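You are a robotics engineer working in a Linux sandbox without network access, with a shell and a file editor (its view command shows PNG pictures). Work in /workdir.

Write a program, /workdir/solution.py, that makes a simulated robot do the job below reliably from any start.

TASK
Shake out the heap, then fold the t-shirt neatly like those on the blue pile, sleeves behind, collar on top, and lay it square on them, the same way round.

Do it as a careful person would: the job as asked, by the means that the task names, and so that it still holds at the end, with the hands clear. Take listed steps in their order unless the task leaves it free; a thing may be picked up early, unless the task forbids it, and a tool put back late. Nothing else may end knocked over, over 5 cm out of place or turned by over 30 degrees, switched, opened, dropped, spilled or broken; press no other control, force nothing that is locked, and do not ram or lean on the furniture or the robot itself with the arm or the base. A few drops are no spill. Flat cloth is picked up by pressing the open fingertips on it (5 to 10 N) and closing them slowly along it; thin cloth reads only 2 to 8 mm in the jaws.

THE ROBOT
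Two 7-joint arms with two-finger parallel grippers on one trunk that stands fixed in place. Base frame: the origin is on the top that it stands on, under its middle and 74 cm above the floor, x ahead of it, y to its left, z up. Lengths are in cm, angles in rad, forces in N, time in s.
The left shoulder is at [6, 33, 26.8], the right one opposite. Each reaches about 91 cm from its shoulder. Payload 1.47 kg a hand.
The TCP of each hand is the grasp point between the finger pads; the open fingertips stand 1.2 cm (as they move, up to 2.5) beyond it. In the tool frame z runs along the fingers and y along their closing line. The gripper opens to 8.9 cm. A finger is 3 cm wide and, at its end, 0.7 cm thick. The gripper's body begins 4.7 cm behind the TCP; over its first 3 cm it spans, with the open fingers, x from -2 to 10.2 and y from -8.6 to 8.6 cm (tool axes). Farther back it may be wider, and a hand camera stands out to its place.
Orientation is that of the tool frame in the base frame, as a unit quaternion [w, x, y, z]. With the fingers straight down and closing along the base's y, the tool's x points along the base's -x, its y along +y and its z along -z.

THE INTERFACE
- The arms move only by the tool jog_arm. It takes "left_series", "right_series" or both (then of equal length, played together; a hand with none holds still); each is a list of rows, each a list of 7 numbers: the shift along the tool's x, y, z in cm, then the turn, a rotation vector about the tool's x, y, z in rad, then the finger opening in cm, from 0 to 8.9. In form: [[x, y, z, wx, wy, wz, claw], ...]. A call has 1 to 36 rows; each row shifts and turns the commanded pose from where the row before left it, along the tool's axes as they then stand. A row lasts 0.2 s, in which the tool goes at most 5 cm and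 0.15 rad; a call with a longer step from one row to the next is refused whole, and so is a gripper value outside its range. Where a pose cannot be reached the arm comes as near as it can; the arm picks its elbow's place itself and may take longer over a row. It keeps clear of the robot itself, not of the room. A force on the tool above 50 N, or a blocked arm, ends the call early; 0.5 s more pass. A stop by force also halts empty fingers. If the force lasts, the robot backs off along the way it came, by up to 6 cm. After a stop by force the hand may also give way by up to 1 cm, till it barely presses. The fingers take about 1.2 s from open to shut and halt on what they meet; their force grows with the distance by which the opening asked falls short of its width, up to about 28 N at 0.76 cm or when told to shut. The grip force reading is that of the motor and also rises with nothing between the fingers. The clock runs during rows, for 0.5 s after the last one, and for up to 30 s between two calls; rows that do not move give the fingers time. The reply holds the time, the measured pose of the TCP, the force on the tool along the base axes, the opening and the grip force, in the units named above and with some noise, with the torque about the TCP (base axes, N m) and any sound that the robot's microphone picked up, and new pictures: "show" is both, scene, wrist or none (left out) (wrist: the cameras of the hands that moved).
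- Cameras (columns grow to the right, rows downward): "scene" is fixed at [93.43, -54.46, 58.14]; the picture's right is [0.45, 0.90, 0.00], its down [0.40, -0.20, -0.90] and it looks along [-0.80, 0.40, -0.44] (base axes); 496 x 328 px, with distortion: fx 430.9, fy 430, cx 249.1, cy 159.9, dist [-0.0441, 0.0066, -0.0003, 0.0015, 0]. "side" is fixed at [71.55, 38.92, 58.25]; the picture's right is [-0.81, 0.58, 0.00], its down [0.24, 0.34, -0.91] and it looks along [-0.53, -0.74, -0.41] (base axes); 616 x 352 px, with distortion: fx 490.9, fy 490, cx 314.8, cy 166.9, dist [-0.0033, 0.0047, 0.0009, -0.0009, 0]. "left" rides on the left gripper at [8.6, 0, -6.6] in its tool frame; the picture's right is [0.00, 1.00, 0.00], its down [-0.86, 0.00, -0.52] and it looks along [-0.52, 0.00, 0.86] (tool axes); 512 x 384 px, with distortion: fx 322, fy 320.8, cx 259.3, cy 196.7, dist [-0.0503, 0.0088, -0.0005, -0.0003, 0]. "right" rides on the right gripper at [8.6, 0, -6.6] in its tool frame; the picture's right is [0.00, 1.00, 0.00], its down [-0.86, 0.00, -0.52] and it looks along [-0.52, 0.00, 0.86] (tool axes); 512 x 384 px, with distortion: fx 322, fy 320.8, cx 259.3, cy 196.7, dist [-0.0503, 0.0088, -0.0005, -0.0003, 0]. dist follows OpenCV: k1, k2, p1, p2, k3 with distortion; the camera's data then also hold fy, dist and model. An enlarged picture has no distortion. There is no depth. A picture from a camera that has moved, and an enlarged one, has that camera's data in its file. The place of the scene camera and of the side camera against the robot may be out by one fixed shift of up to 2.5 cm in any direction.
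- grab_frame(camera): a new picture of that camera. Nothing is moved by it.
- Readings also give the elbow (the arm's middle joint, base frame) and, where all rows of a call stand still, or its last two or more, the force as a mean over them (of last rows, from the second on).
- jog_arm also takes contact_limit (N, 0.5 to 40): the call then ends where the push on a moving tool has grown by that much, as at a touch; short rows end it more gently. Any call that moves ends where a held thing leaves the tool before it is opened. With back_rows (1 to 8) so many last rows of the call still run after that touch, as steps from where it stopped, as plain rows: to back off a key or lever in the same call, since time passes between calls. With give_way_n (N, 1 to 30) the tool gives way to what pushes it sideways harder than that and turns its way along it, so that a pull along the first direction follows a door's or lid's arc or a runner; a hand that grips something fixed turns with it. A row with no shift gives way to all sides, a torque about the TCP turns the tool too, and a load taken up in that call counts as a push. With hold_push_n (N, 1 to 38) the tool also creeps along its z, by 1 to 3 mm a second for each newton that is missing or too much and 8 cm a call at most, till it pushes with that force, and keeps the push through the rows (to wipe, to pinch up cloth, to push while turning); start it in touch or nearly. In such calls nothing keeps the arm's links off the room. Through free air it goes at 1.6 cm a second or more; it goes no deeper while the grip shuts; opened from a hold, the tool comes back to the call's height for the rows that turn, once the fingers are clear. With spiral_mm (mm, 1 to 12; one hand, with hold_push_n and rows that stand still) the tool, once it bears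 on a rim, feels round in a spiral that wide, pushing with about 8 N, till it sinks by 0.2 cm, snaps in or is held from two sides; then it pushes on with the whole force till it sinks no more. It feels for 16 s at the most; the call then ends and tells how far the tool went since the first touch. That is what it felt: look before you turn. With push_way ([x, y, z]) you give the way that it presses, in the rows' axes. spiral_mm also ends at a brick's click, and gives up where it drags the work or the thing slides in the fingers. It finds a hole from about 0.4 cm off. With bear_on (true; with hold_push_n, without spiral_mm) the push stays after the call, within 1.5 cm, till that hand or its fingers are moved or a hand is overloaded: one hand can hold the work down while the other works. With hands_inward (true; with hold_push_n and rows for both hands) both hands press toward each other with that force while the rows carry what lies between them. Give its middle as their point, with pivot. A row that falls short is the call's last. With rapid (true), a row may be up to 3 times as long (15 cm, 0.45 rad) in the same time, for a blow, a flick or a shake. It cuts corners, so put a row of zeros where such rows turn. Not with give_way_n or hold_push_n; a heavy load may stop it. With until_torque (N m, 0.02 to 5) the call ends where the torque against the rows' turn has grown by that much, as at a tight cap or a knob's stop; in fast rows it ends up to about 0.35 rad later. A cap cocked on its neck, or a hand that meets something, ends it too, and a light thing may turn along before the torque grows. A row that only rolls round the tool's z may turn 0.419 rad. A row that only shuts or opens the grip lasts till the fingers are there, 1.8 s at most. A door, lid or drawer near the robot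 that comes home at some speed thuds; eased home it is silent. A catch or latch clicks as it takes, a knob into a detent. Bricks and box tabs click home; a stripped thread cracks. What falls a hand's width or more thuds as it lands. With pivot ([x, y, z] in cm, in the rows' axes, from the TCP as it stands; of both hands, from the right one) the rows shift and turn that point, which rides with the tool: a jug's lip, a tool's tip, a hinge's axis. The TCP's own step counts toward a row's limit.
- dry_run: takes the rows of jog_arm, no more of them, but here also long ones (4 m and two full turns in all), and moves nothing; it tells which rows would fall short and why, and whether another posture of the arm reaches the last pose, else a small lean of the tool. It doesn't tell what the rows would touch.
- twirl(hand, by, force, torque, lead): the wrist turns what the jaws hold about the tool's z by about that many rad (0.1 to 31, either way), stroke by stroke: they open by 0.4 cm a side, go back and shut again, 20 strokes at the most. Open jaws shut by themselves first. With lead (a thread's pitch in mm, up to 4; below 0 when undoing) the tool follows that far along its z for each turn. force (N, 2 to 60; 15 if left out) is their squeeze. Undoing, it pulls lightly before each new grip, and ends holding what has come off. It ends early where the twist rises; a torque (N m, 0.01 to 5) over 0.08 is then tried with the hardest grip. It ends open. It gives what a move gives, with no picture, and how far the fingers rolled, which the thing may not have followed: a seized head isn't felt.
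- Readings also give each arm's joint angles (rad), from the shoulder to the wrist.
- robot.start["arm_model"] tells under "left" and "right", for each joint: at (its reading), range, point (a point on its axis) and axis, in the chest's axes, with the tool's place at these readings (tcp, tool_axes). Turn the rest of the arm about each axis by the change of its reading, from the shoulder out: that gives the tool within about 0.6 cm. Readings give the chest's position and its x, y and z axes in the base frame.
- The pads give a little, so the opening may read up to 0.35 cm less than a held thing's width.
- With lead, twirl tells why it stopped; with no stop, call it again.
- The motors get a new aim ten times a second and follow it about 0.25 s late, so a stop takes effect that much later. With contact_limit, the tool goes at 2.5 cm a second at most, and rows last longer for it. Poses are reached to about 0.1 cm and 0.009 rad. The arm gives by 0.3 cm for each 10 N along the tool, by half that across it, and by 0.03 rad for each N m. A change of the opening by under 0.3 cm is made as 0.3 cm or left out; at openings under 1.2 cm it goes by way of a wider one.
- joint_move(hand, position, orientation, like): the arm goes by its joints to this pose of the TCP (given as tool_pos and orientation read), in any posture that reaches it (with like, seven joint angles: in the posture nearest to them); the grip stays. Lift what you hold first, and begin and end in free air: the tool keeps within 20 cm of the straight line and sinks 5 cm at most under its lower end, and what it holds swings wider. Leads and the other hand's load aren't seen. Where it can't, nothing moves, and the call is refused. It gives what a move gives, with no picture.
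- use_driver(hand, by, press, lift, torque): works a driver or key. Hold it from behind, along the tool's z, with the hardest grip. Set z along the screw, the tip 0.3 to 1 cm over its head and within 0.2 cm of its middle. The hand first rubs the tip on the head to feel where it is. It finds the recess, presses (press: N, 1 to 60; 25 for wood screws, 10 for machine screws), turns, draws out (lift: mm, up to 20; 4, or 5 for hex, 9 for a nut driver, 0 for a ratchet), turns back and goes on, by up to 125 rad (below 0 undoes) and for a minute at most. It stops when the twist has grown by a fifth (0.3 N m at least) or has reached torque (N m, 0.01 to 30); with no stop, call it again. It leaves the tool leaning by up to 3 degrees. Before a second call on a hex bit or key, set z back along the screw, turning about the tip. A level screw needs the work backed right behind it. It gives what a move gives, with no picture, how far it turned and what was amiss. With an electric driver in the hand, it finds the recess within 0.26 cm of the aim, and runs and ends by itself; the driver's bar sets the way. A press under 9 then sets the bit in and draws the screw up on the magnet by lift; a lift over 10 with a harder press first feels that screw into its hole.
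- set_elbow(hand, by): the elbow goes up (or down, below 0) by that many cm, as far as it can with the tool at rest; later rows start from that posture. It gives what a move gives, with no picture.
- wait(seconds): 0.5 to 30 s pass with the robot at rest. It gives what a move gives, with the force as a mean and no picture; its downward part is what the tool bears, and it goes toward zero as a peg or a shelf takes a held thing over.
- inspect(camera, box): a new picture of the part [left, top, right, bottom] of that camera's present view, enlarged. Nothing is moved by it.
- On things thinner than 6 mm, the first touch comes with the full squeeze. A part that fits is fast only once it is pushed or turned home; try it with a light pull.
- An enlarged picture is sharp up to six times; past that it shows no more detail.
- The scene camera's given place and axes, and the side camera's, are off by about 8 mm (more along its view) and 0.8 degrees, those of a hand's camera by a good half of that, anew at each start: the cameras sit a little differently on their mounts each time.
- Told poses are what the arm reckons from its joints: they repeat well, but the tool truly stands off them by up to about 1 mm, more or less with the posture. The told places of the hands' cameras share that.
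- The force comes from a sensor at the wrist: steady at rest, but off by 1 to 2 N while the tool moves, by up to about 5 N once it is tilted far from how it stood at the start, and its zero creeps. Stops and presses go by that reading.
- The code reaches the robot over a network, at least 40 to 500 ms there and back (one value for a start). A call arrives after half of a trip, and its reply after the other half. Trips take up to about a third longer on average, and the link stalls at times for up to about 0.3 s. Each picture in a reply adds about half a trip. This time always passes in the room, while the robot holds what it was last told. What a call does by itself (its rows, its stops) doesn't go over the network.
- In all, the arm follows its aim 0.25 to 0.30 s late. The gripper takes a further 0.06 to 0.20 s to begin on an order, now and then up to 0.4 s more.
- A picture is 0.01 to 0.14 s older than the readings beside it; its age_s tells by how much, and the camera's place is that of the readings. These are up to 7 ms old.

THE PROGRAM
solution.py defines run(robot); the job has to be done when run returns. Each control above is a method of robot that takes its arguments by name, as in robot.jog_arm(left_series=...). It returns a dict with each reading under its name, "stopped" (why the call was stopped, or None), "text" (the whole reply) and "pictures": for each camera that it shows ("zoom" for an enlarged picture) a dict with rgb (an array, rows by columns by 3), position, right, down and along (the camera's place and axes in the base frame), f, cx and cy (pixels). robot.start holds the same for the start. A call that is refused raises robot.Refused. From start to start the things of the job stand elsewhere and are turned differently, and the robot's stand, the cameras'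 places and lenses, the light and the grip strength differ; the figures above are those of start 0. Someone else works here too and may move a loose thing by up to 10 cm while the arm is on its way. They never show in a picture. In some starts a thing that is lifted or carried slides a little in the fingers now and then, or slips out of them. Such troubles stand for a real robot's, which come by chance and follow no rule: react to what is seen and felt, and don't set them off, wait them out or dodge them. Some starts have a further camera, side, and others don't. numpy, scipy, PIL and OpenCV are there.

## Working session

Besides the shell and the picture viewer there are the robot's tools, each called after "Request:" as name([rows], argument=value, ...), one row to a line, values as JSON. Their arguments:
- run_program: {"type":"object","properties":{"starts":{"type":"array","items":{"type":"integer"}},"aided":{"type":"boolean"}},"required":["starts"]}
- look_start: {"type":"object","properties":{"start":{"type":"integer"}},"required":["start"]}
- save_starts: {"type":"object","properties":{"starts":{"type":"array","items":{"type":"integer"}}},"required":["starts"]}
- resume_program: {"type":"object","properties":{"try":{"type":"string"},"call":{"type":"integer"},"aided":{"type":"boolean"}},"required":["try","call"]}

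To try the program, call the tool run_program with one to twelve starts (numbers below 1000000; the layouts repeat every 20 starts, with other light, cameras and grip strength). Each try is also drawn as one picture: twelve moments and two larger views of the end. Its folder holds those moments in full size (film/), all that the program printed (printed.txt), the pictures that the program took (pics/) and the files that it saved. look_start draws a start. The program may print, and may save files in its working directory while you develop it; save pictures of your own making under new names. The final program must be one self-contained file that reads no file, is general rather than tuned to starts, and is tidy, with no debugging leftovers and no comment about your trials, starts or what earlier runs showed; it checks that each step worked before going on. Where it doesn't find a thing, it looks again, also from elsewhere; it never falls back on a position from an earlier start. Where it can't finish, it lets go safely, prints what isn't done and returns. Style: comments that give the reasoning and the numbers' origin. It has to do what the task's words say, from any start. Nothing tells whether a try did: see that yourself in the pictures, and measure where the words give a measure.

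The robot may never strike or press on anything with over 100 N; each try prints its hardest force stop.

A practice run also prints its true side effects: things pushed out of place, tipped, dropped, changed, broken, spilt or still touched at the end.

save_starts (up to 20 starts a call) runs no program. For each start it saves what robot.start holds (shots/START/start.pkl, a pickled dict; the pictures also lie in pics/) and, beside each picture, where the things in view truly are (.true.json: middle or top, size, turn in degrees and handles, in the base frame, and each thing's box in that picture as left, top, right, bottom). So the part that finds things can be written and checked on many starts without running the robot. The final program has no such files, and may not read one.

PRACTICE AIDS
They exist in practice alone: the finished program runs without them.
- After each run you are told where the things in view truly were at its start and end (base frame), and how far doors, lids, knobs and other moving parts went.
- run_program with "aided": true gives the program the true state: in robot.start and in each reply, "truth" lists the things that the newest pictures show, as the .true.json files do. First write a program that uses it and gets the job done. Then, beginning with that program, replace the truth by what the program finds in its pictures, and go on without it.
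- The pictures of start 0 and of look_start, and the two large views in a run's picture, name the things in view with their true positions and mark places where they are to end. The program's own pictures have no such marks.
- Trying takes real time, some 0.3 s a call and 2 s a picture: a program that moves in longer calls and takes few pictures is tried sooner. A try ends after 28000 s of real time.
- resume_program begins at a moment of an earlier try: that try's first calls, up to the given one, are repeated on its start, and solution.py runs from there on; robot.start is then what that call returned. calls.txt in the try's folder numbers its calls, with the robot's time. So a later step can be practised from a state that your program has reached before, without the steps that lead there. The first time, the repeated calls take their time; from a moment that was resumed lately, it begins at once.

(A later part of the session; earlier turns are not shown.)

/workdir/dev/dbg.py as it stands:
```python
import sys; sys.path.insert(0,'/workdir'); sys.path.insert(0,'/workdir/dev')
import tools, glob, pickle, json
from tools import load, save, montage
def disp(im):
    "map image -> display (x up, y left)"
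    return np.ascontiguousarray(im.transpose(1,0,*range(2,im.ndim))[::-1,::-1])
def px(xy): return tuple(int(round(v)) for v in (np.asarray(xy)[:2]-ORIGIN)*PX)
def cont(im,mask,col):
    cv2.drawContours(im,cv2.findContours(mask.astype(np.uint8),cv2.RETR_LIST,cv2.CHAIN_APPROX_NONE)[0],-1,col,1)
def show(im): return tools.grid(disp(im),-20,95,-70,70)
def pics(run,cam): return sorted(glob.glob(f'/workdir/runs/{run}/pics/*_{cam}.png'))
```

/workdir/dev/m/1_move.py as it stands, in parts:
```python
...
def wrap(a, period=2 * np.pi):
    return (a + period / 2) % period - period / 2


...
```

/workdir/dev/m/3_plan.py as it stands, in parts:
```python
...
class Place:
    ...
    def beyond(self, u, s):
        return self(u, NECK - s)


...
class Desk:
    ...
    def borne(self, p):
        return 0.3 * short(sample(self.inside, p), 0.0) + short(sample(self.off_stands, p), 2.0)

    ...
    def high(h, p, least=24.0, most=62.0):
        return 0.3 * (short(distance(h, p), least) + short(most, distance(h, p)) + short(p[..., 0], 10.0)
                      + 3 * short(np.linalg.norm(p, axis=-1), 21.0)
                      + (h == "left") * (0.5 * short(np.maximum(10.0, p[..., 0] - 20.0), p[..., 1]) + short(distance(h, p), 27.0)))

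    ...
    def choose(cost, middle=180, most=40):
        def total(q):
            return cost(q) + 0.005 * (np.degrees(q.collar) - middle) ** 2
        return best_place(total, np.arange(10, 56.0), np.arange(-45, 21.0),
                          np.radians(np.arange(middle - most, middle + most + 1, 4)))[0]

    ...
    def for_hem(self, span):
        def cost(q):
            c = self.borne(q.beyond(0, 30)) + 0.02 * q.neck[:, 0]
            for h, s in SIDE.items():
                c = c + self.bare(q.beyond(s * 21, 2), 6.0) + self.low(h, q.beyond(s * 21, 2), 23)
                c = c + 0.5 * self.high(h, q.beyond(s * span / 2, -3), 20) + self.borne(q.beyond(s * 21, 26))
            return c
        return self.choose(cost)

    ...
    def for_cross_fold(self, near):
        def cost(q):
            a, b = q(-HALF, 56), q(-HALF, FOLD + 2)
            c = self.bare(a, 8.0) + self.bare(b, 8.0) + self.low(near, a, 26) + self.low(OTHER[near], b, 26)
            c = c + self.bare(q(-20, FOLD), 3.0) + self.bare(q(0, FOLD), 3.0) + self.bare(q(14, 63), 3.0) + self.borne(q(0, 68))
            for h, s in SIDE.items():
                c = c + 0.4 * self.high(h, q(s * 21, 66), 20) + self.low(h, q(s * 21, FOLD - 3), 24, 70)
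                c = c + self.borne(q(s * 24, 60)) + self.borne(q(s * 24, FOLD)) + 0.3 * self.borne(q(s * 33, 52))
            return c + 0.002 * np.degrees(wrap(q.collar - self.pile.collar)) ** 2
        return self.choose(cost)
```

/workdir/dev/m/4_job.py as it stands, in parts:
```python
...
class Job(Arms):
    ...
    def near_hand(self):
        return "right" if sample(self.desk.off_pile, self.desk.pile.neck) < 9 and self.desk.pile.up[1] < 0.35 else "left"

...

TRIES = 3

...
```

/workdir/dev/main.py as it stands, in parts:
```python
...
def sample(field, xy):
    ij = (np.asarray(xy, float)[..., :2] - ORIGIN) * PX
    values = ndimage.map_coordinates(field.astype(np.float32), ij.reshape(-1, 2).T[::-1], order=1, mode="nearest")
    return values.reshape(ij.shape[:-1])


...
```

```bash
cd /workdir/dev; cat tail.py mk mock2.py p1.py; cat ../lg; cat pv.py
```

```text
import time, traceback
_w0 = time.time(); _job = [None]
def say(*a):
    j = _job[0]; r = j.last
    with open("log.txt", "a") as f:
        print("[t %.1f w %.0f]" % (r["t"], time.time() - _w0), *a, "|", *["%s %s o%.2f" % (h[0], np.round(j.pos(h)).astype(int).tolist(), r[h + "_opening"]) for h in HANDS], file=f)
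def _snap(self, h):
    r = self.robot.grab_frame(camera=h); self.shots = getattr(self, "shots", 0) + 1
    for t in r.get("truth", []):
        if t["name"] == "blue t-shirt":
            say("T", h[0], t["own_corners"], t["neck"], t["lies_open"], t["top_z"])
    return r["pictures"][h]
Arms.snap = _snap
def _traced(name):
    f = getattr(Job, name)
    def g(self, *a, **k):
        out = f(self, *a, **k)
        say("-", name, out if isinstance(out, bool) else "")
        if name in SCENE: self.robot.grab_frame(camera="scene")
        return out
    setattr(Job, name, g)
SCENE = ("hold_out", "lay_on_pile", "check")
for _n in ("pinch", "hang", "hold_out", "take_other_sleeve", "take_hem", "spread", "cross_fold", "lay_on_pile", "check"):
    _traced(_n)
def run(robot):
    _job[0] = j = Job(robot)
    try:
        j.work()
    except Exception:
        say("CRASH", traceback.format_exc()[-600:])
#!/bin/bash
cd /workdir/dev; cat m/*.py > main.py; cat main.py "$@" > ../solution.py
import sys,os,inspect
exec(open('/workdir/dev/p1.py').read().split("if __name__")[0]); exec(open('/workdir/dev/armk.py').read())
def segd(a,b,c,d):
    t=np.linspace(0,1,8)[:,None]; return np.linalg.norm((a+t*(b-a))[:,None]-(c+t*(d-c))[None],axis=-1).min()
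def fill(P):
    m=np.zeros(GRID.shape[:2],np.uint8); cv2.fillPoly(m,[np.round((np.asarray(P)-ORIGIN)*PX).astype(np.int32)],1); return m>0
def frames(): return {f.function:f.frame.f_locals for f in inspect.stack(0)[::-1]}
def say(*a):
    if 'Starting' in str(a[0]): print('   ',*a)
class Mock:
    class Refused(Exception): pass
    def __init__(s,sid):
        s.sid=sid; s.start=d=pickle.load(open(f'/workdir/shots/{sid}/start.pkl','rb')); s.r=dict(d); s.n=0
        s.A={h:Arm(d['arm_model'][h],np.array(d['chest position'])) for h in HANDS}
        s.q={h:np.array(d[h+'_joint angles']) for h in HANDS}
        s.P={h:s.A[h].forward(s.q[h])[:2] for h in HANDS}
        s.desk,s.V=desk_of(sid); s.heap=blobs(s.V[0].blue|s.V[1].blue,100)[1]; s.t=0
        s.panel=(np.array([.08,-.94,-.33]),-66.3) if s.desk.pile.up[1]>.35 else (np.array([.75,-.574,-.326]),-57.)
    def out(s,why=None):
        for h in HANDS:
            p,R=s.P[h]; x,y,z,w=Rotation.from_matrix(R).as_quat()
            s.r[h+'_tool_pos']=p.tolist(); s.r[h+'_orientation']=[w,x,y,z]
        s.r['stopped']=why; return dict(s.r)
    def check(s):
        C={}
        for h in HANDS:
            at,M,pts,_=s.A[h].forward(s.q[h]); C[h]=[pts[0],pts[3],pts[5],pts[6],at-5*M[:,2],at-7*M[:,2]+6*M[:,0]]
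        pan=min(s.panel[0]@p-s.panel[1] for p in C['left'][1:])
        gap=min(segd(*C['left'][i:i+2],*C['right'][j:j+2]) for i in range(5) for j in range(5))
        pole=min(segd(*C[h][i:i+2],np.zeros(3),100*UP) for i in range(5) for h in HANDS)
        return pan,gap,pole
    def jog_arm(s,left_series=None,right_series=None,**kw):
        ser={'left':left_series,'right':right_series}; worst={h:0 for h in HANDS}; cl=[]; dq=0; why=None; F=frames(); j7=0
        for i in range(len(left_series or right_series)):
            s.t+=.2
            for h in HANDS:
                if ser[h]:
                    r=np.array(ser[h][i]); p,R=s.P[h]; k=3 if kw.get('rapid') else 1
                    assert np.linalg.norm(r[:3])<=5*k and np.linalg.norm(r[3:6])<=.15*k
                    s.P[h]=(p+R@r[:3],R@Rotation.from_rotvec(r[3:6]).as_matrix()); s.r[h+'_opening']=max(r[6],.4)
                    q0=s.q[h].copy(); q0[2]*=0.9
                    q,e=s.A[h].solve(*s.P[h],q0,25); dq=max(dq,np.abs(q-s.q[h]).max()/k); s.q[h]=q; worst[h]=max(worst[h],e); j7=max(j7,abs(q[6]))
            cl.append(s.check())
            if 'stretch' in F and np.linalg.norm(s.P['left'][0]-s.P['right'][0])>{86:78,76:67,52:45}.get(F['stretch']['most'],42.5): why='as much as was asked'; break
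        cl=np.array(cl); cl[:,0]+=99*(cl[:,0]>cl[0,0]-.7); cl=np.min(cl,0); s.n+=1; s.t+=.7
        bad=max(worst.values())>0.5 or cl[0]<(16 if s.desk.pile.up[1]>.35 else 13) or cl[1]<14 or cl[2]<13 or dq>0.45 or j7>2.9
        if bad: print('  ',s.n,'/'.join([k for k in F if hasattr(Job,k) and k not in('work','go')]),'ik',*[round(w,1) for w in worst.values()],'pan %.0f gap %.0f pole %.0f'%tuple(cl),'dq %.2f j7 %.1f'%(dq,j7),*[np.round(s.P[h][0]).astype(int) for h in HANDS])
        return s.out(why)
    def joint_move(s,hand,position,orientation,like):
        w,x,y,z=orientation; s.P[hand]=(np.array(position),Rotation.from_quat([x,y,z,w]).as_matrix())
        s.q[hand],e=s.A[hand].solve(*s.P[hand],like,200); return s.out()
    def grab_frame(s,camera):
        F=frames(); p,R=s.P[camera]; pic=dict(s.start['pictures'][camera])
        pic.update(position=p+R@CAM_AT,right=R[:,1],down=R@[-.856,0,-.517],along=R@[-.517,0,.856])
        uv=np.stack(np.meshgrid(np.arange(0,512,2),np.arange(0,384,2)),-1).reshape(-1,2)
        K=np.array([[pic["f"],0,pic["cx"]],[0,pic.get("fy",pic["f"]),pic["cy"]],[0,0,1.0]])
        n=cv2.undistortPoints(uv.astype(float).reshape(-1,1,2),K,np.asarray(pic["dist"],float))[:,0]; r=n[:,:1]*pic["right"]+n[:,1:]*pic["down"]+pic["along"]
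        at=lambda m,z: sample(m,pic['position']+r*((z-pic['position'][2])/np.minimum(r[:,2],-.01))[:,None])>.5
        m=s.heap
        if 'find_corner' in F: L=F['find_corner']; o=L['out']; t=np.array([-o[1],o[0]]); m=fill([L['near'],L['near']-14*o+12*t,L['near']-14*o-12*t])
        elif 'take_middle' in F: m=fill(F['take_middle']['q'].of(SH))
        elif 'take_side' in F: m=fill(F['take_side']['q'].of([(u,max(v,FOLD)) for u,v in SH]))
        elif 'check' in F: m=s.desk.off_pile<0
        im=np.zeros((len(r),3),np.uint8); im[:]=(140,90,50); im[at(s.desk.table,0)]=190; im[at(m,.5)|at(s.desk.off_pile<0,3.9)|at(s.desk.off_pile<0,0)]=(50,70,170)
        pic['rgb']=cv2.resize(im.reshape(192,256,3),(512,384)); return dict(s.out(),pictures={camera:pic})
TRIES=1
for sid in map(int,sys.argv[1:]):
    print(sid); m=Mock(sid); run(m); print('   calls',m.n,'t %.0f'%m.t)
exec(open('/workdir/dev/main.py').read()); exec(open('/workdir/dev/dbg.py').read())
def truth_pile(sid):
    T=sum([json.load(open(f))['things'] for f in glob.glob(f'/workdir/shots/{sid}/pics/*.true.json')],[])
    t=max([t for t in T if t['name'].startswith('folded')],key=lambda t:t['centre'][2])
    a=np.radians(t['yaw']+90); return Place(np.array(t['centre'][:2])+15*heading(a),a)
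def desk_of(sid):
    run=f'010_start{sid}' if glob.glob(f'/workdir/runs/010_start{sid}') else f'004_start{sid}'
    V=[TopView(load(pics(run,c)[1]),1.5) for c in HANDS]
    return Desk(table_top(V),truth_pile(sid),3.9),V
SH=[(24,0),(24,41),(31,40),(35.5,56),(23,60),(14.3,63.4),(7.3,66.2),(0,64)]
SH=SH+[(-u,v) for u,v in SH[::-1]]
def base_img(d):
    im=np.zeros(GRID.shape[:2]+(3,),np.uint8); im[:]=(90,60,40); im[d.table]=190; im[d.off_pile<0]=(50,70,170); im[d.off_stands<0]=255
    return im
def poly(im,P,col): cv2.polylines(im,[np.array([px(p) for p in P])],True,col,2)
if __name__=='__main__':
    ims=[];S=[int(a) for a in sys.argv[1:]]
    for s in S:
        d,_=desk_of(s); im=base_img(d); f=lambda q:(np.round(q.neck).astype(int).tolist(),round(np.degrees(q.collar)))
        near="right" if d.pile.up[1]<0.35 else "left"
        tl,tr=d.for_tip('left'),d.for_tip('right'); fl=d.for_flap({'right':-27.5,'left':49.5}); fr=d.for_flap({'left':27.5,'right':-49.5}); he=d.for_hem(66); sp=d.for_spread(); cf=d.for_cross_fold(near)
        print(s,'tip',f(tl),f(tr),'flap',f(fl),f(fr),'hem',f(he),'spread',f(sp),'cross',f(cf))
        poly(im,[fl.beyond(49.5,-4),fl.neck,fl.beyond(-27.5,-4)],(255,0,255)); poly(im,[he.beyond(24,0),he.beyond(-24,0)],(0,160,0))
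        poly(im,sp.of(SH),(255,255,0)); poly(im,cf.of([(u,max(v,FOLD)) for u,v in SH]),(255,0,0))
        for u in (20,-20): cv2.circle(im,px(sp(u,FOLD)),6,(255,255,0),-1)
        for v in (56,32): cv2.circle(im,px(cf(-HALF,v)),6,(255,0,0),-1)
        ims.append(show(im))
    save('../v/o.jpg',montage(ims,4,(420,345),S))
#!/bin/bash
# lg RUN STARTS... : compact log
r=$1; shift
for s in "$@"; do echo == $s; sed -E 's/ f\[[^]]*\]//g; s/^\[t ([0-9]+)\.[0-9] w [0-9]+\] /\1 /; s/, /,/g' /workdir/runs/${r}_start$s/log.txt | cut -c1-${W:-300}; done
import sys
for f in ('base','see','acts','dbg'): exec(open('/workdir/dev/'+f+'.py').read())
# pv.py cols width run:from[:to[:cam]] ...
cols,w=int(sys.argv[1]),int(sys.argv[2]); ims=[];labs=[]
for a in sys.argv[3:]:
    r,*x=a.split(':'); lo=int(x[0]); hi=int(x[1]) if len(x)>1 and x[1] else 999; cam=x[2] if len(x)>2 else ''
    r=r.replace('_','_start')
    for f in sorted(glob.glob(f'/workdir/runs/{r}/pics/*{cam}.png')):
        n=f.split('/')[-1]
        if lo<=int(n[:3])<=hi: ims.append(load(f)['rgb']); labs.append(r[9:]+' '+n[:-4])
save('/workdir/v/o.jpg',montage(ims,cols,(w,w*3//4),labs))
```

```bash
cd /workdir/dev; ./mk tail.py; time python3 mock2.py 0 14 9 2>&1 | cut -c1-170; python3 p1.py 0 4 9 14 17 1 2 5
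```

```text
0
   19 take_other_sleeve ik 0.0 0.0 pan 14 gap 36 pole 31 dq 0.14 j7 1.5 [66 10 16] [ 54 -32  16]
   25 take_hem/hold_out ik 0.0 0.0 pan 13 gap 36 pole 25 dq 0.24 j7 0.6 [52 25 64] [ 28 -14  64]
   26 take_hem/hold_out/stretch ik 0.0 0.0 pan 11 gap 43 pole 25 dq 0.02 j7 0.8 [58 34 64] [ 22 -23  64]
   27 take_hem/shake ik 0.0 0.0 pan 11 gap 57 pole 30 dq 0.12 j7 0.8 [58 34 64] [ 22 -23  64]
   28 take_hem ik 0.0 0.0 pan 4 gap 39 pole 23 dq 0.14 j7 0.8 [70 13 15] [ 46 -24  15]
   39 spread/hold_out ik 0.0 0.0 pan 16 gap 32 pole 26 dq 0.22 j7 1.5 [47  4 70] [ 25 -25  70]
   42 spread ik 0.0 0.0 pan 13 gap 39 pole 18 dq 0.14 j7 1.5 [62 -2 31] [ 36 -38  31]
   calls 70 t 218
14
   35 take_hem/hold_out/stretch ik 0.0 0.0 pan 14 gap 36 pole 16 dq 0.02 j7 0.8 [28 11 64] [ 32 -56  64]
   48 spread/hold_out ik 0.0 0.0 pan 14 gap 30 pole 20 dq 0.22 j7 1.5 [36  6 70] [ 36 -30  70]
   49 spread/hold_out/stretch ik 0.0 0.0 pan 14 gap 32 pole 22 dq 0.02 j7 1.5 [36 11 70] [ 36 -35  70]
   51 spread ik 0.0 0.0 pan 13 gap 36 pole 14 dq 0.16 j7 1.6 [63 10 25] [ 63 -34  25]
   65 cross_fold ik 0.0 0.0 pan 15 gap 13 pole 4 dq 0.11 j7 1.3 [14 -5 22] [ 41 -37  22]
   68 cross_fold/release ik 0.0 0.0 pan 15 gap 36 pole 28 dq 0.14 j7 1.1 [31 10 15] [ 58 -22  15]
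   71 take_side/look ik 0.0 0 pan 129 gap 26 pole 13 dq 0.07 j7 2.3 [ 29 -26  42] [ 36 -53  42]
   75 lay_on_pile ik 0.0 0.0 pan 20 gap 14 pole 26 dq 0.24 j7 2.9 [53 16 59] [72  0 59]
   77 lay_on_pile ik 3.8 0.0 pan 19 gap 17 pole 28 dq 0.12 j7 3.0 [57 21  9] [76  5  9]
   calls 80 t 258
9
   26 take_hem/hold_out/stretch ik 0.0 0.0 pan 14 gap 37 pole 16 dq 0.02 j7 0.7 [27 13 64] [ 31 -54  64]
   32 take_hem/take_corner/pinch ik 0 0.5 pan 125 gap 44 pole 26 dq 0.03 j7 1.0 [48  3 15] [ 27 -41   3]
   33 take_hem/take_corner/pinch ik 0 0.6 pan 125 gap 44 pole 29 dq 0.01 j7 1.0 [48  3 15] [ 27 -41   3]
   39 spread/hold_out ik 0.0 0.0 pan 14 gap 30 pole 21 dq 0.25 j7 1.9 [47  4 70] [ 28 -27  70]
   42 spread ik 0.0 0.0 pan 14 gap 38 pole 24 dq 0.15 j7 2.6 [66 -4 28] [ 43 -41  28]
   calls 70 t 223
0 tip ([31, -15], 270) ([33, -17], 90) flap ([37, -18], 164) ([23, -18], 180) hem ([35, 9], 144) spread ([23, -1], 144) cross ([24, 1], 148)
4 tip ([32, -15], 278) ([34, -16], 90) flap ([38, -18], 164) ([23, -18], 180) hem ([23, -18], 188) spread ([22, -2], 144) cross ([25, 2], 148)
9 tip ([31, -18], 278) ([31, -20], 94) flap ([33, -25], 164) ([23, -18], 180) hem ([23, -21], 184) spread ([24, -3], 148) cross ([23, -3], 148)
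14 tip ([31, -14], 266) ([34, -17], 90) flap ([34, -29], 168) ([23, -18], 180) hem ([24, -23], 180) spread ([21, -12], 180) cross ([26, 1], 148)
17 tip ([31, -18], 286) ([32, -20], 90) flap ([34, -22], 164) ([23, -18], 180) hem ([23, -19], 188) spread ([23, -1], 144) cross ([24, 0], 144)
1 tip ([35, -11], 266) ([36, -9], 90) flap ([41, -29], 176) ([23, -18], 180) hem ([33, -13], 168) spread ([21, -13], 180) cross ([21, -7], 192)
2 tip ([35, -11], 266) ([36, -9], 90) flap ([40, -30], 176) ([23, -18], 180) hem ([33, -13], 168) spread ([22, -12], 180) cross ([21, -7], 192)
5 tip ([40, -8], 270) ([36, -10], 90) flap ([42, -32], 180) ([23, -18], 180) hem ([37, -14], 172) spread ([21, -13], 180) cross ([23, -6], 196)
real	0m32.832s
user	0m31.068s
sys	0m2.396s
```

View /workdir/v/o.jpg

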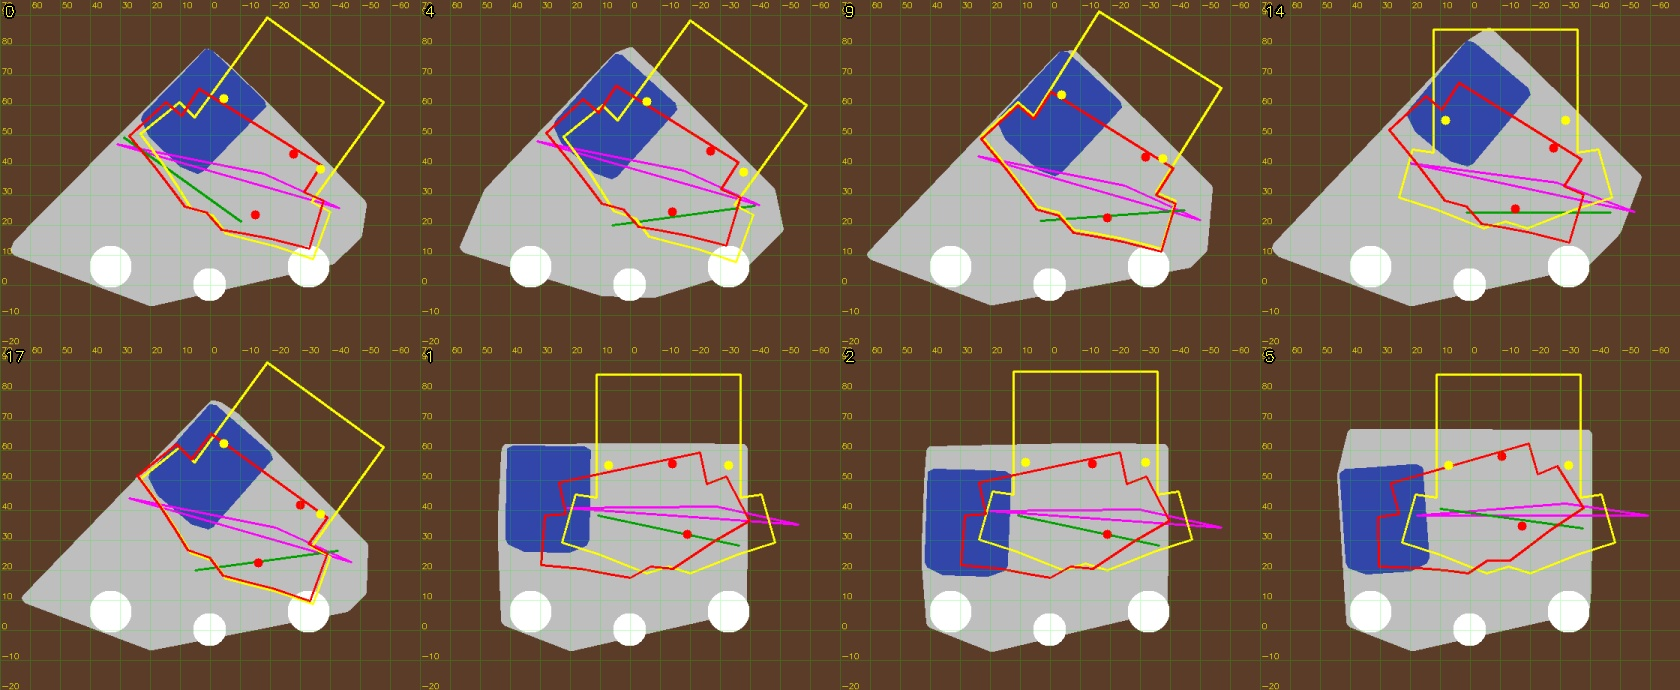

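```bash
cd /workdir/dev; python3 - <<'E'
p='m/3_plan.py'; s=open(p).read()
s=s.replace("c = c + 0.5 * self.high(h, q.beyond(s * span / 2, -3), 20)","c = c + (1.5 if h == \"left\" else 0.5) * self.high(h, q.beyond(s * span / 2, -3), 20)")
s=s.replace("""            return c + 0.002 * np.degrees(wrap(q.collar - self.pile.collar)) ** 2
        return self.choose(cost)""","""            return c
        return self.choose(cost, np.clip(np.degrees(self.pile.collar) % 360, 150, 210), 20)""")
open(p,'w').write(s)
p='m/4_job.py'; s=open(p).read()
s=s.replace('return "right" if sample(self.desk.off_pile, self.desk.pile.neck) < 9 and self.desk.pile.up[1] < 0.35 else "left"','return "right" if self.desk.pile.up[1] < 0.35 else "left"')
s=s.replace("TRIES = 3","TRIES = 2")
open(p,'w').write(s)
E
./mk tail.py; python3 mock2.py 0 14 17 2>&1 | cut -c1-170; python3 p1.py 0 4 9 14 17 1 2 5
```

```text
0
   19 take_other_sleeve ik 0.0 0.0 pan 14 gap 36 pole 31 dq 0.14 j7 1.5 [66 10 16] [ 54 -32  16]
   25 take_hem/hold_out ik 0.0 0.0 pan 14 gap 36 pole 25 dq 0.23 j7 0.6 [55 24 64] [ 28 -13  64]
   26 take_hem/hold_out/stretch ik 0.0 0.0 pan 12 gap 43 pole 26 dq 0.03 j7 0.8 [62 33 64] [ 22 -22  64]
   27 take_hem/shake ik 0.0 0.0 pan 12 gap 55 pole 30 dq 0.12 j7 0.8 [62 33 64] [ 22 -22  64]
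   28 take_hem ik 0.0 0.0 pan 5 gap 39 pole 22 dq 0.15 j7 0.8 [72 11 15] [ 46 -25  15]
   42 spread ik 0.0 0.0 pan 13 gap 39 pole 18 dq 0.14 j7 1.5 [62 -2 31] [ 36 -38  31]
   calls 70 t 217
14
   35 take_hem/hold_out/stretch ik 0.0 0.0 pan 15 gap 37 pole 18 dq 0.02 j7 0.8 [30 11 64] [ 30 -56  64]
   48 spread/hold_out ik 0.0 0.0 pan 14 gap 31 pole 21 dq 0.24 j7 1.5 [36  6 70] [ 36 -30  70]
   49 spread/hold_out/stretch ik 0.0 0.0 pan 14 gap 32 pole 22 dq 0.02 j7 1.5 [36 11 70] [ 36 -35  70]
   51 spread ik 0.0 0.0 pan 13 gap 36 pole 14 dq 0.16 j7 1.6 [63 10 25] [ 63 -34  25]
   65 cross_fold ik 0.0 0.0 pan 17 gap 10 pole 4 dq 0.12 j7 1.3 [13 -7 22] [ 43 -37  22]
   66 cross_fold ik 0.0 0.0 pan 15 gap 26 pole 13 dq 0.09 j7 1.0 [24  4 10] [ 55 -25  10]
   68 cross_fold/release ik 0.0 0.0 pan 14 gap 36 pole 28 dq 0.15 j7 1.0 [29  9 15] [ 59 -20  21]
   77 lay_on_pile ik 3.8 0.0 pan 19 gap 17 pole 28 dq 0.12 j7 3.0 [57 21  9] [76  5  9]
   calls 80 t 257
17
   26 take_hem/hold_out/stretch ik 0.0 0.0 pan 14 gap 38 pole 16 dq 0.03 j7 0.6 [27 13 64] [ 31 -54  64]
   32 take_hem/take_corner/pinch ik 0 0.5 pan 125 gap 45 pole 26 dq 0.03 j7 1.0 [48  3 15] [ 27 -41   3]
   33 take_hem/take_corner/pinch ik 0 0.5 pan 125 gap 45 pole 29 dq 0.01 j7 1.0 [48  3 15] [ 27 -41   3]
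   39 spread/hold_out ik 0.0 0.0 pan 13 gap 30 pole 21 dq 0.25 j7 2.0 [47  4 70] [ 25 -25  70]
   42 spread ik 0.0 0.0 pan 12 gap 39 pole 20 dq 0.18 j7 2.9 [62 -2 31] [ 36 -38  31]
   calls 70 t 223
0 tip ([31, -15], 270) ([33, -17], 90) flap ([37, -18], 164) ([23, -18], 180) hem ([36, 9], 144) spread ([23, -1], 144) cross ([24, 1], 146)
4 tip ([32, -15], 278) ([34, -16], 90) flap ([38, -18], 164) ([23, -18], 180) hem ([23, -21], 184) spread ([22, -2], 144) cross ([24, 1], 146)
9 tip ([31, -18], 278) ([31, -20], 94) flap ([33, -25], 164) ([23, -18], 180) hem ([23, -22], 184) spread ([24, -3], 148) cross ([23, -2], 146)
14 tip ([31, -14], 266) ([34, -17], 90) flap ([34, -29], 168) ([23, -18], 180) hem ([24, -23], 180) spread ([21, -12], 180) cross ([26, 0], 150)
17 tip ([31, -18], 286) ([32, -20], 90) flap ([34, -22], 164) ([23, -18], 180) hem ([23, -21], 184) spread ([23, -1], 144) cross ([23, -1], 146)
1 tip ([35, -11], 266) ([36, -9], 90) flap ([41, -29], 176) ([23, -18], 180) hem ([33, -14], 168) spread ([21, -13], 180) cross ([21, -6], 191)
2 tip ([35, -11], 266) ([36, -9], 90) flap ([40, -30], 176) ([23, -18], 180) hem ([33, -14], 168) spread ([22, -12], 180) cross ([21, -7], 194)
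5 tip ([40, -8], 270) ([36, -10], 90) flap ([42, -32], 180) ([23, -18], 180) hem ([37, -14], 172) spread ([21, -13], 180) cross ([24, -7], 200)
```

```bash
cd /workdir/dev; python3 - <<'E'
p='m/3_plan.py'; s=open(p).read()
s=s.replace("""self.borne(q.beyond(s * 21, 26))
            return c
        return self.choose(cost)""","""self.borne(q.beyond(s * 21, 26))
            return c
        return self.choose(cost, 180, 16)""")
open(p,'w').write(s)
E
./mk tail.py; python3 mock2.py 0 2>&1 | cut -c1-170; python3 p1.py 0
```

```text
0
   19 take_other_sleeve ik 0.0 0.0 pan 14 gap 36 pole 31 dq 0.14 j7 1.5 [66 10 16] [ 54 -32  16]
   26 take_hem/hold_out/stretch ik 0.0 0.0 pan 14 gap 37 pole 16 dq 0.03 j7 0.7 [27 13 64] [ 31 -54  64]
   32 take_hem/take_corner/pinch ik 0 0.5 pan 125 gap 44 pole 26 dq 0.03 j7 1.0 [48  3 15] [ 27 -41   3]
   33 take_hem/take_corner/pinch ik 0 0.6 pan 125 gap 44 pole 29 dq 0.00 j7 1.1 [48  3 15] [ 27 -41   3]
   39 spread/hold_out ik 0.0 0.0 pan 13 gap 30 pole 21 dq 0.25 j7 2.0 [47  4 70] [ 25 -25  70]
   42 spread ik 0.0 0.0 pan 12 gap 38 pole 20 dq 0.18 j7 2.9 [62 -2 31] [ 37 -38  31]
   calls 70 t 225
0 tip ([31, -15], 270) ([33, -17], 90) flap ([37, -18], 164) ([23, -18], 180) hem ([23, -21], 184) spread ([23, -1], 144) cross ([24, 1], 146)
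```

Request:
run_program(starts=[0,9,14,17,1,2,5,8,12,15,19,6], aided=true)

```text
start 0: the program ran to its end; ended at 289 s after 96 calls; force stops 0; side effects: cook tee is still touched; picture: runs/014_start0/film.png
truly, at the start (base frame, cm): blue t-shirt middle [33.0, -25.4, 4.4], its own corners (two of the hem, then the upper outer ends) [[40.4, -31.2, 0.5], [30.9, -26.1, 0.2], [47.7, -21.5, 1.2], [33.9, -34.5, 0.1]], the middle of its top edge [27.1, -15.4, 0.4], 12% lying open; folded blue t-shirt middle [56.6, 3.1, 2.9], turned 46.0 degrees; folded blue t-shirt middle [55.0, 3.9, 0.9], turned 44.0 degrees
truly, at the end (base frame, cm): blue t-shirt middle [50.3, -22.9, -6.0], its own corners (two of the hem, then the upper outer ends) [[34.9, -47.8, -15.9], [27.0, -14.9, 1.3], [46.2, 3.8, 5.0], [54.5, -28.5, -33.7]], the middle of its top edge [56.9, -22.0, 1.3], 25% lying open

start 9: the program ran to its end; ended at 255 s after 90 calls; force stops 0; side effects: cook tee is still touched; picture: runs/014_start9/film.png
truly, at the start (base frame, cm): blue t-shirt middle [34.1, -31.6, 4.4], its own corners (two of the hem, then the upper outer ends) [[42.2, -36.5, 0.5], [32.1, -32.5, 0.2], [48.2, -26.1, 1.2], [36.0, -40.5, 0.1]], the middle of its top edge [27.1, -22.3, 0.4], 12% lying open; folded blue t-shirt middle [55.9, -2.3, 2.9], turned 47.0 degrees; folded blue t-shirt middle [54.3, -1.6, 0.9], turned 45.0 degrees
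truly, at the end (base frame, cm): blue t-shirt middle [33.3, -51.4, 26.6], its own corners (two of the hem, then the upper outer ends) [[24.5, -50.8, 5.9], [44.2, -58.6, -10.7], [29.5, -46.8, 5.2], [29.2, -49.2, 50.8]], the middle of its top edge [30.9, -53.3, 38.0], 10% lying open

start 14: the program ran to its end; ended at 412 s after 129 calls; force stops 0; side effects: cook tee is still touched; picture: runs/014_start14/film.png
truly, at the start (base frame, cm): blue t-shirt middle [40.0, -33.3, 4.4], its own corners (two of the hem, then the upper outer ends) [[48.4, -37.8, 0.4], [38.1, -34.3, 0.2], [53.9, -27.0, 1.2], [42.4, -42.1, 0.1]], the middle of its top edge [32.6, -24.5, 0.4], 12% lying open; folded blue t-shirt middle [59.2, 1.3, 2.9], turned 50.0 degrees; folded blue t-shirt middle [57.4, 1.6, 0.9], turned 47.0 degrees
truly, at the end (base frame, cm): blue t-shirt middle [38.0, -46.6, 17.7], its own corners (two of the hem, then the upper outer ends) [[31.2, -52.5, 2.4], [39.3, -32.5, 1.0], [33.2, -34.5, 0.1], [35.7, -49.5, 53.7]], the middle of its top edge [35.0, -52.4, 19.8], 11% lying open

start 17: the program ran to its end; ended at 256 s after 78 calls; force stops 1, the hardest at 51 N; side effects: cook tee is still touched; picture: runs/014_start17/film.png
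truly, at the start (base frame, cm): blue t-shirt middle [25.1, -27.6, 4.4], its own corners (two of the hem, then the upper outer ends) [[33.7, -31.6, 0.5], [23.2, -28.7, 0.2], [38.5, -20.4, 1.2], [28.1, -36.3, 0.1]], the middle of its top edge [17.1, -19.3, 0.4], 12% lying open; folded blue t-shirt middle [53.1, 0.7, 2.9], turned 49.0 degrees; folded blue t-shirt middle [51.4, 1.1, 0.9], turned 46.0 degrees
truly, at the end (base frame, cm): blue t-shirt middle [29.0, -16.2, 2.2], its own corners (two of the hem, then the upper outer ends) [[38.5, -18.4, 1.1], [26.6, 14.0, 1.5], [40.1, -8.9, 4.7], [13.5, -32.7, 2.8]], the middle of its top edge [32.6, -22.8, 4.3], 31% lying open; folded blue t-shirt middle [53.1, 0.6, 2.9], turned 49.0 degrees; folded blue t-shirt middle [51.4, 1.1, 0.9], turned 46.0 degrees

start 1: the program ran to its end; ended at 334 s after 103 calls; force stops 0; side effects: cook tee is still touched; picture: runs/014_start1/film.png
truly, at the start (base frame, cm): blue t-shirt middle [46.9, -10.2, 4.4], its own corners (two of the hem, then the upper outer ends) [[56.3, -9.4, 0.5], [45.8, -12.1, 0.2], [55.1, 2.6, 1.2], [53.7, -16.3, 0.1]], the middle of its top edge [35.8, -6.8, 0.4], 12% lying open; folded blue t-shirt middle [42.9, 27.2, 2.9], turned 89.0 degrees; folded blue t-shirt middle [41.2, 27.0, 0.9], turned 86.0 degrees
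truly, at the end (base frame, cm): blue t-shirt middle [29.2, 2.5, 19.3], its own corners (two of the hem, then the upper outer ends) [[36.2, 4.3, 11.1], [32.8, 4.7, 52.3], [32.3, 12.5, 10.4], [31.6, -16.6, 0.6]], the middle of its top edge [28.2, 5.5, 0.7], 10% lying open

start 2: the program ran to its end; ended at 331 s after 114 calls; force stops 0; side effects: cook tee is still touched; picture: runs/014_start2/film.png
truly, at the start (base frame, cm): blue t-shirt middle [47.7, -9.5, 4.4], its own corners (two of the hem, then the upper outer ends) [[57.1, -8.4, 0.5], [46.7, -11.5, 0.2], [55.4, 3.5, 1.2], [54.7, -15.4, 0.1]], the middle of its top edge [36.5, -6.6, 0.4], 12% lying open; folded blue t-shirt middle [35.0, 27.3, 2.9], turned 88.0 degrees; folded blue t-shirt middle [33.3, 27.2, 0.9], turned 86.0 degrees
truly, at the end (base frame, cm): blue t-shirt middle [39.7, -27.0, 1.5], its own corners (two of the hem, then the upper outer ends) [[41.6, -53.8, 13.2], [35.7, -36.2, 0.2], [46.5, -9.1, 5.5], [18.7, -38.1, 0.1]], the middle of its top edge [33.2, -3.5, 0.2], 34% lying open

start 5: the program ran to its end; ended at 280 s after 93 calls; force stops 0; side effects: cook tee is still touched; picture: runs/014_start5/film.png
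truly, at the start (base frame, cm): blue t-shirt middle [51.7, -10.5, 4.4], its own corners (two of the hem, then the upper outer ends) [[61.1, -9.5, 0.4], [50.6, -12.4, 0.2], [59.5, 2.5, 1.2], [58.6, -16.3, 0.1]], the middle of its top edge [40.5, -7.4, 0.4], 12% lying open; folded blue t-shirt middle [36.1, 28.3, 2.9], turned 94.0 degrees; folded blue t-shirt middle [34.6, 27.4, 0.9], turned 91.0 degrees
truly, at the end (base frame, cm): blue t-shirt middle [30.9, 0.8, 16.0], its own corners (two of the hem, then the upper outer ends) [[23.0, -22.3, 0.2], [27.8, 13.3, 1.7], [28.5, 6.5, 52.8], [21.2, -14.9, 0.8]], the middle of its top edge [30.0, 11.3, 18.3], 15% lying open

start 8: the program ran to its end; ended at 184 s after 66 calls; force stops 0; side effects: cook tee is still touched; picture: runs/014_start8/film.png
truly, at the start (base frame, cm): blue t-shirt middle [36.8, -12.6, 4.4], its own corners (two of the hem, then the upper outer ends) [[46.3, -13.2, 0.4], [35.5, -14.3, 0.2], [46.8, -1.1, 1.2], [42.7, -19.6, 0.1]], the middle of its top edge [26.4, -7.6, 0.4], 12% lying open; folded blue t-shirt middle [34.7, 27.9, 2.9], turned 90.0 degrees; folded blue t-shirt middle [33.0, 27.5, 0.9], turned 88.0 degrees
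truly, at the end (base frame, cm): blue t-shirt middle [60.5, 1.6, -23.0], its own corners (two of the hem, then the upper outer ends) [[66.8, -1.3, -62.3], [59.5, 5.9, -45.8], [67.1, 5.3, 1.0], [56.4, 6.7, -41.3]], the middle of its top edge [64.9, 7.2, -4.7], 6% lying open; folded blue t-shirt middle [34.7, 27.9, 2.9], turned 90.0 degrees; folded blue t-shirt middle [33.0, 27.5, 0.9], turned 88.0 degrees

start 12: the program ran to its end; ended at 249 s after 81 calls; force stops 0; side effects: cook tee on the floor; picture: runs/014_start12/film.png
truly, at the start (base frame, cm): blue t-shirt middle [46.7, -12.5, 4.4], its own corners (two of the hem, then the upper outer ends) [[56.1, -12.7, 0.5], [45.4, -14.3, 0.2], [56.0, -0.6, 1.2], [52.9, -19.2, 0.1]], the middle of its top edge [36.0, -8.2, 0.4], 12% lying open; folded blue t-shirt middle [45.0, 27.0, 2.9], turned 87.0 degrees; folded blue t-shirt middle [43.4, 27.1, 0.9], turned 84.0 degrees
truly, at the end (base frame, cm): blue t-shirt middle [77.7, -20.6, -72.5], its own corners (two of the hem, then the upper outer ends) [[64.8, -41.6, -73.8], [67.2, 2.6, -73.7], [78.9, 5.0, -73.8], [75.7, -42.7, -69.1]], the middle of its top edge [95.6, -22.1, -73.8], 40% lying open; folded blue t-shirt middle [45.0, 27.0, 2.9], turned 87.0 degrees; folded blue t-shirt middle [43.4, 27.1, 0.9], turned 84.0 degrees

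start 15: the program ran to its end; ended at 334 s after 110 calls; force stops 0; side effects: cook tee is still touched; picture: runs/014_start15/film.png
truly, at the start (base frame, cm): blue t-shirt middle [38.9, -9.9, 4.4], its own corners (two of the hem, then the upper outer ends) [[47.8, -6.6, 0.4], [38.3, -12.0, 0.2], [43.3, 4.6, 1.2], [47.1, -13.9, 0.1]], the middle of its top edge [27.3, -9.6, 0.4], 12% lying open; folded blue t-shirt middle [39.9, 26.9, 2.9], turned 86.0 degrees; folded blue t-shirt middle [38.3, 27.1, 0.9], turned 83.0 degrees
truly, at the end (base frame, cm): blue t-shirt middle [37.7, -39.2, 22.1], its own corners (two of the hem, then the upper outer ends) [[33.8, -28.7, 10.3], [31.2, -37.8, -13.5], [41.4, -39.7, -5.7], [33.8, -40.0, 60.5]], the middle of its top edge [32.2, -32.0, 26.7], 9% lying open

start 19: the program ran to its end; ended at 264 s after 90 calls; force stops 0; side effects: cook tee is still touched; picture: runs/014_start19/film.png
truly, at the start (base frame, cm): blue t-shirt middle [36.5, -9.2, 4.4], its own corners (two of the hem, then the upper outer ends) [[45.7, -7.3, 0.5], [35.6, -11.2, 0.2], [43.1, 4.5, 1.2], [43.9, -14.4, 0.1]], the middle of its top edge [25.1, -7.1, 0.4], 12% lying open; folded blue t-shirt middle [42.2, 28.8, 2.9], turned 91.0 degrees; folded blue t-shirt middle [40.5, 28.3, 0.9], turned 89.0 degrees
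truly, at the end (base frame, cm): blue t-shirt middle [53.2, -16.5, -1.2], its own corners (two of the hem, then the upper outer ends) [[80.6, -35.8, 8.5], [73.0, -13.1, -26.6], [40.2, 14.1, 2.2], [31.1, -35.4, 1.8]], the middle of its top edge [27.4, -13.1, 0.3], 65% lying open

start 6: the program ran to its end; ended at 310 s after 96 calls; force stops 0; side effects: cook tee is still touched; picture: runs/014_start6/film.png
truly, at the start (base frame, cm): blue t-shirt middle [38.6, -10.3, 4.4], its own corners (two of the hem, then the upper outer ends) [[48.0, -9.0, 0.5], [37.7, -12.3, 0.2], [46.1, 2.9, 1.2], [45.8, -16.0, 0.1]], the middle of its top edge [27.4, -7.6, 0.4], 12% lying open; folded blue t-shirt middle [42.3, 28.5, 2.9], turned 90.0 degrees; folded blue t-shirt middle [40.6, 28.2, 0.9], turned 87.0 degrees
truly, at the end (base frame, cm): blue t-shirt middle [35.9, -40.5, 28.3], its own corners (two of the hem, then the upper outer ends) [[30.1, -40.3, 7.2], [37.5, -38.6, -7.3], [30.5, -35.7, 6.5], [29.0, -43.6, 51.3]], the middle of its top edge [36.7, -46.8, 39.1], 9% lying open
```

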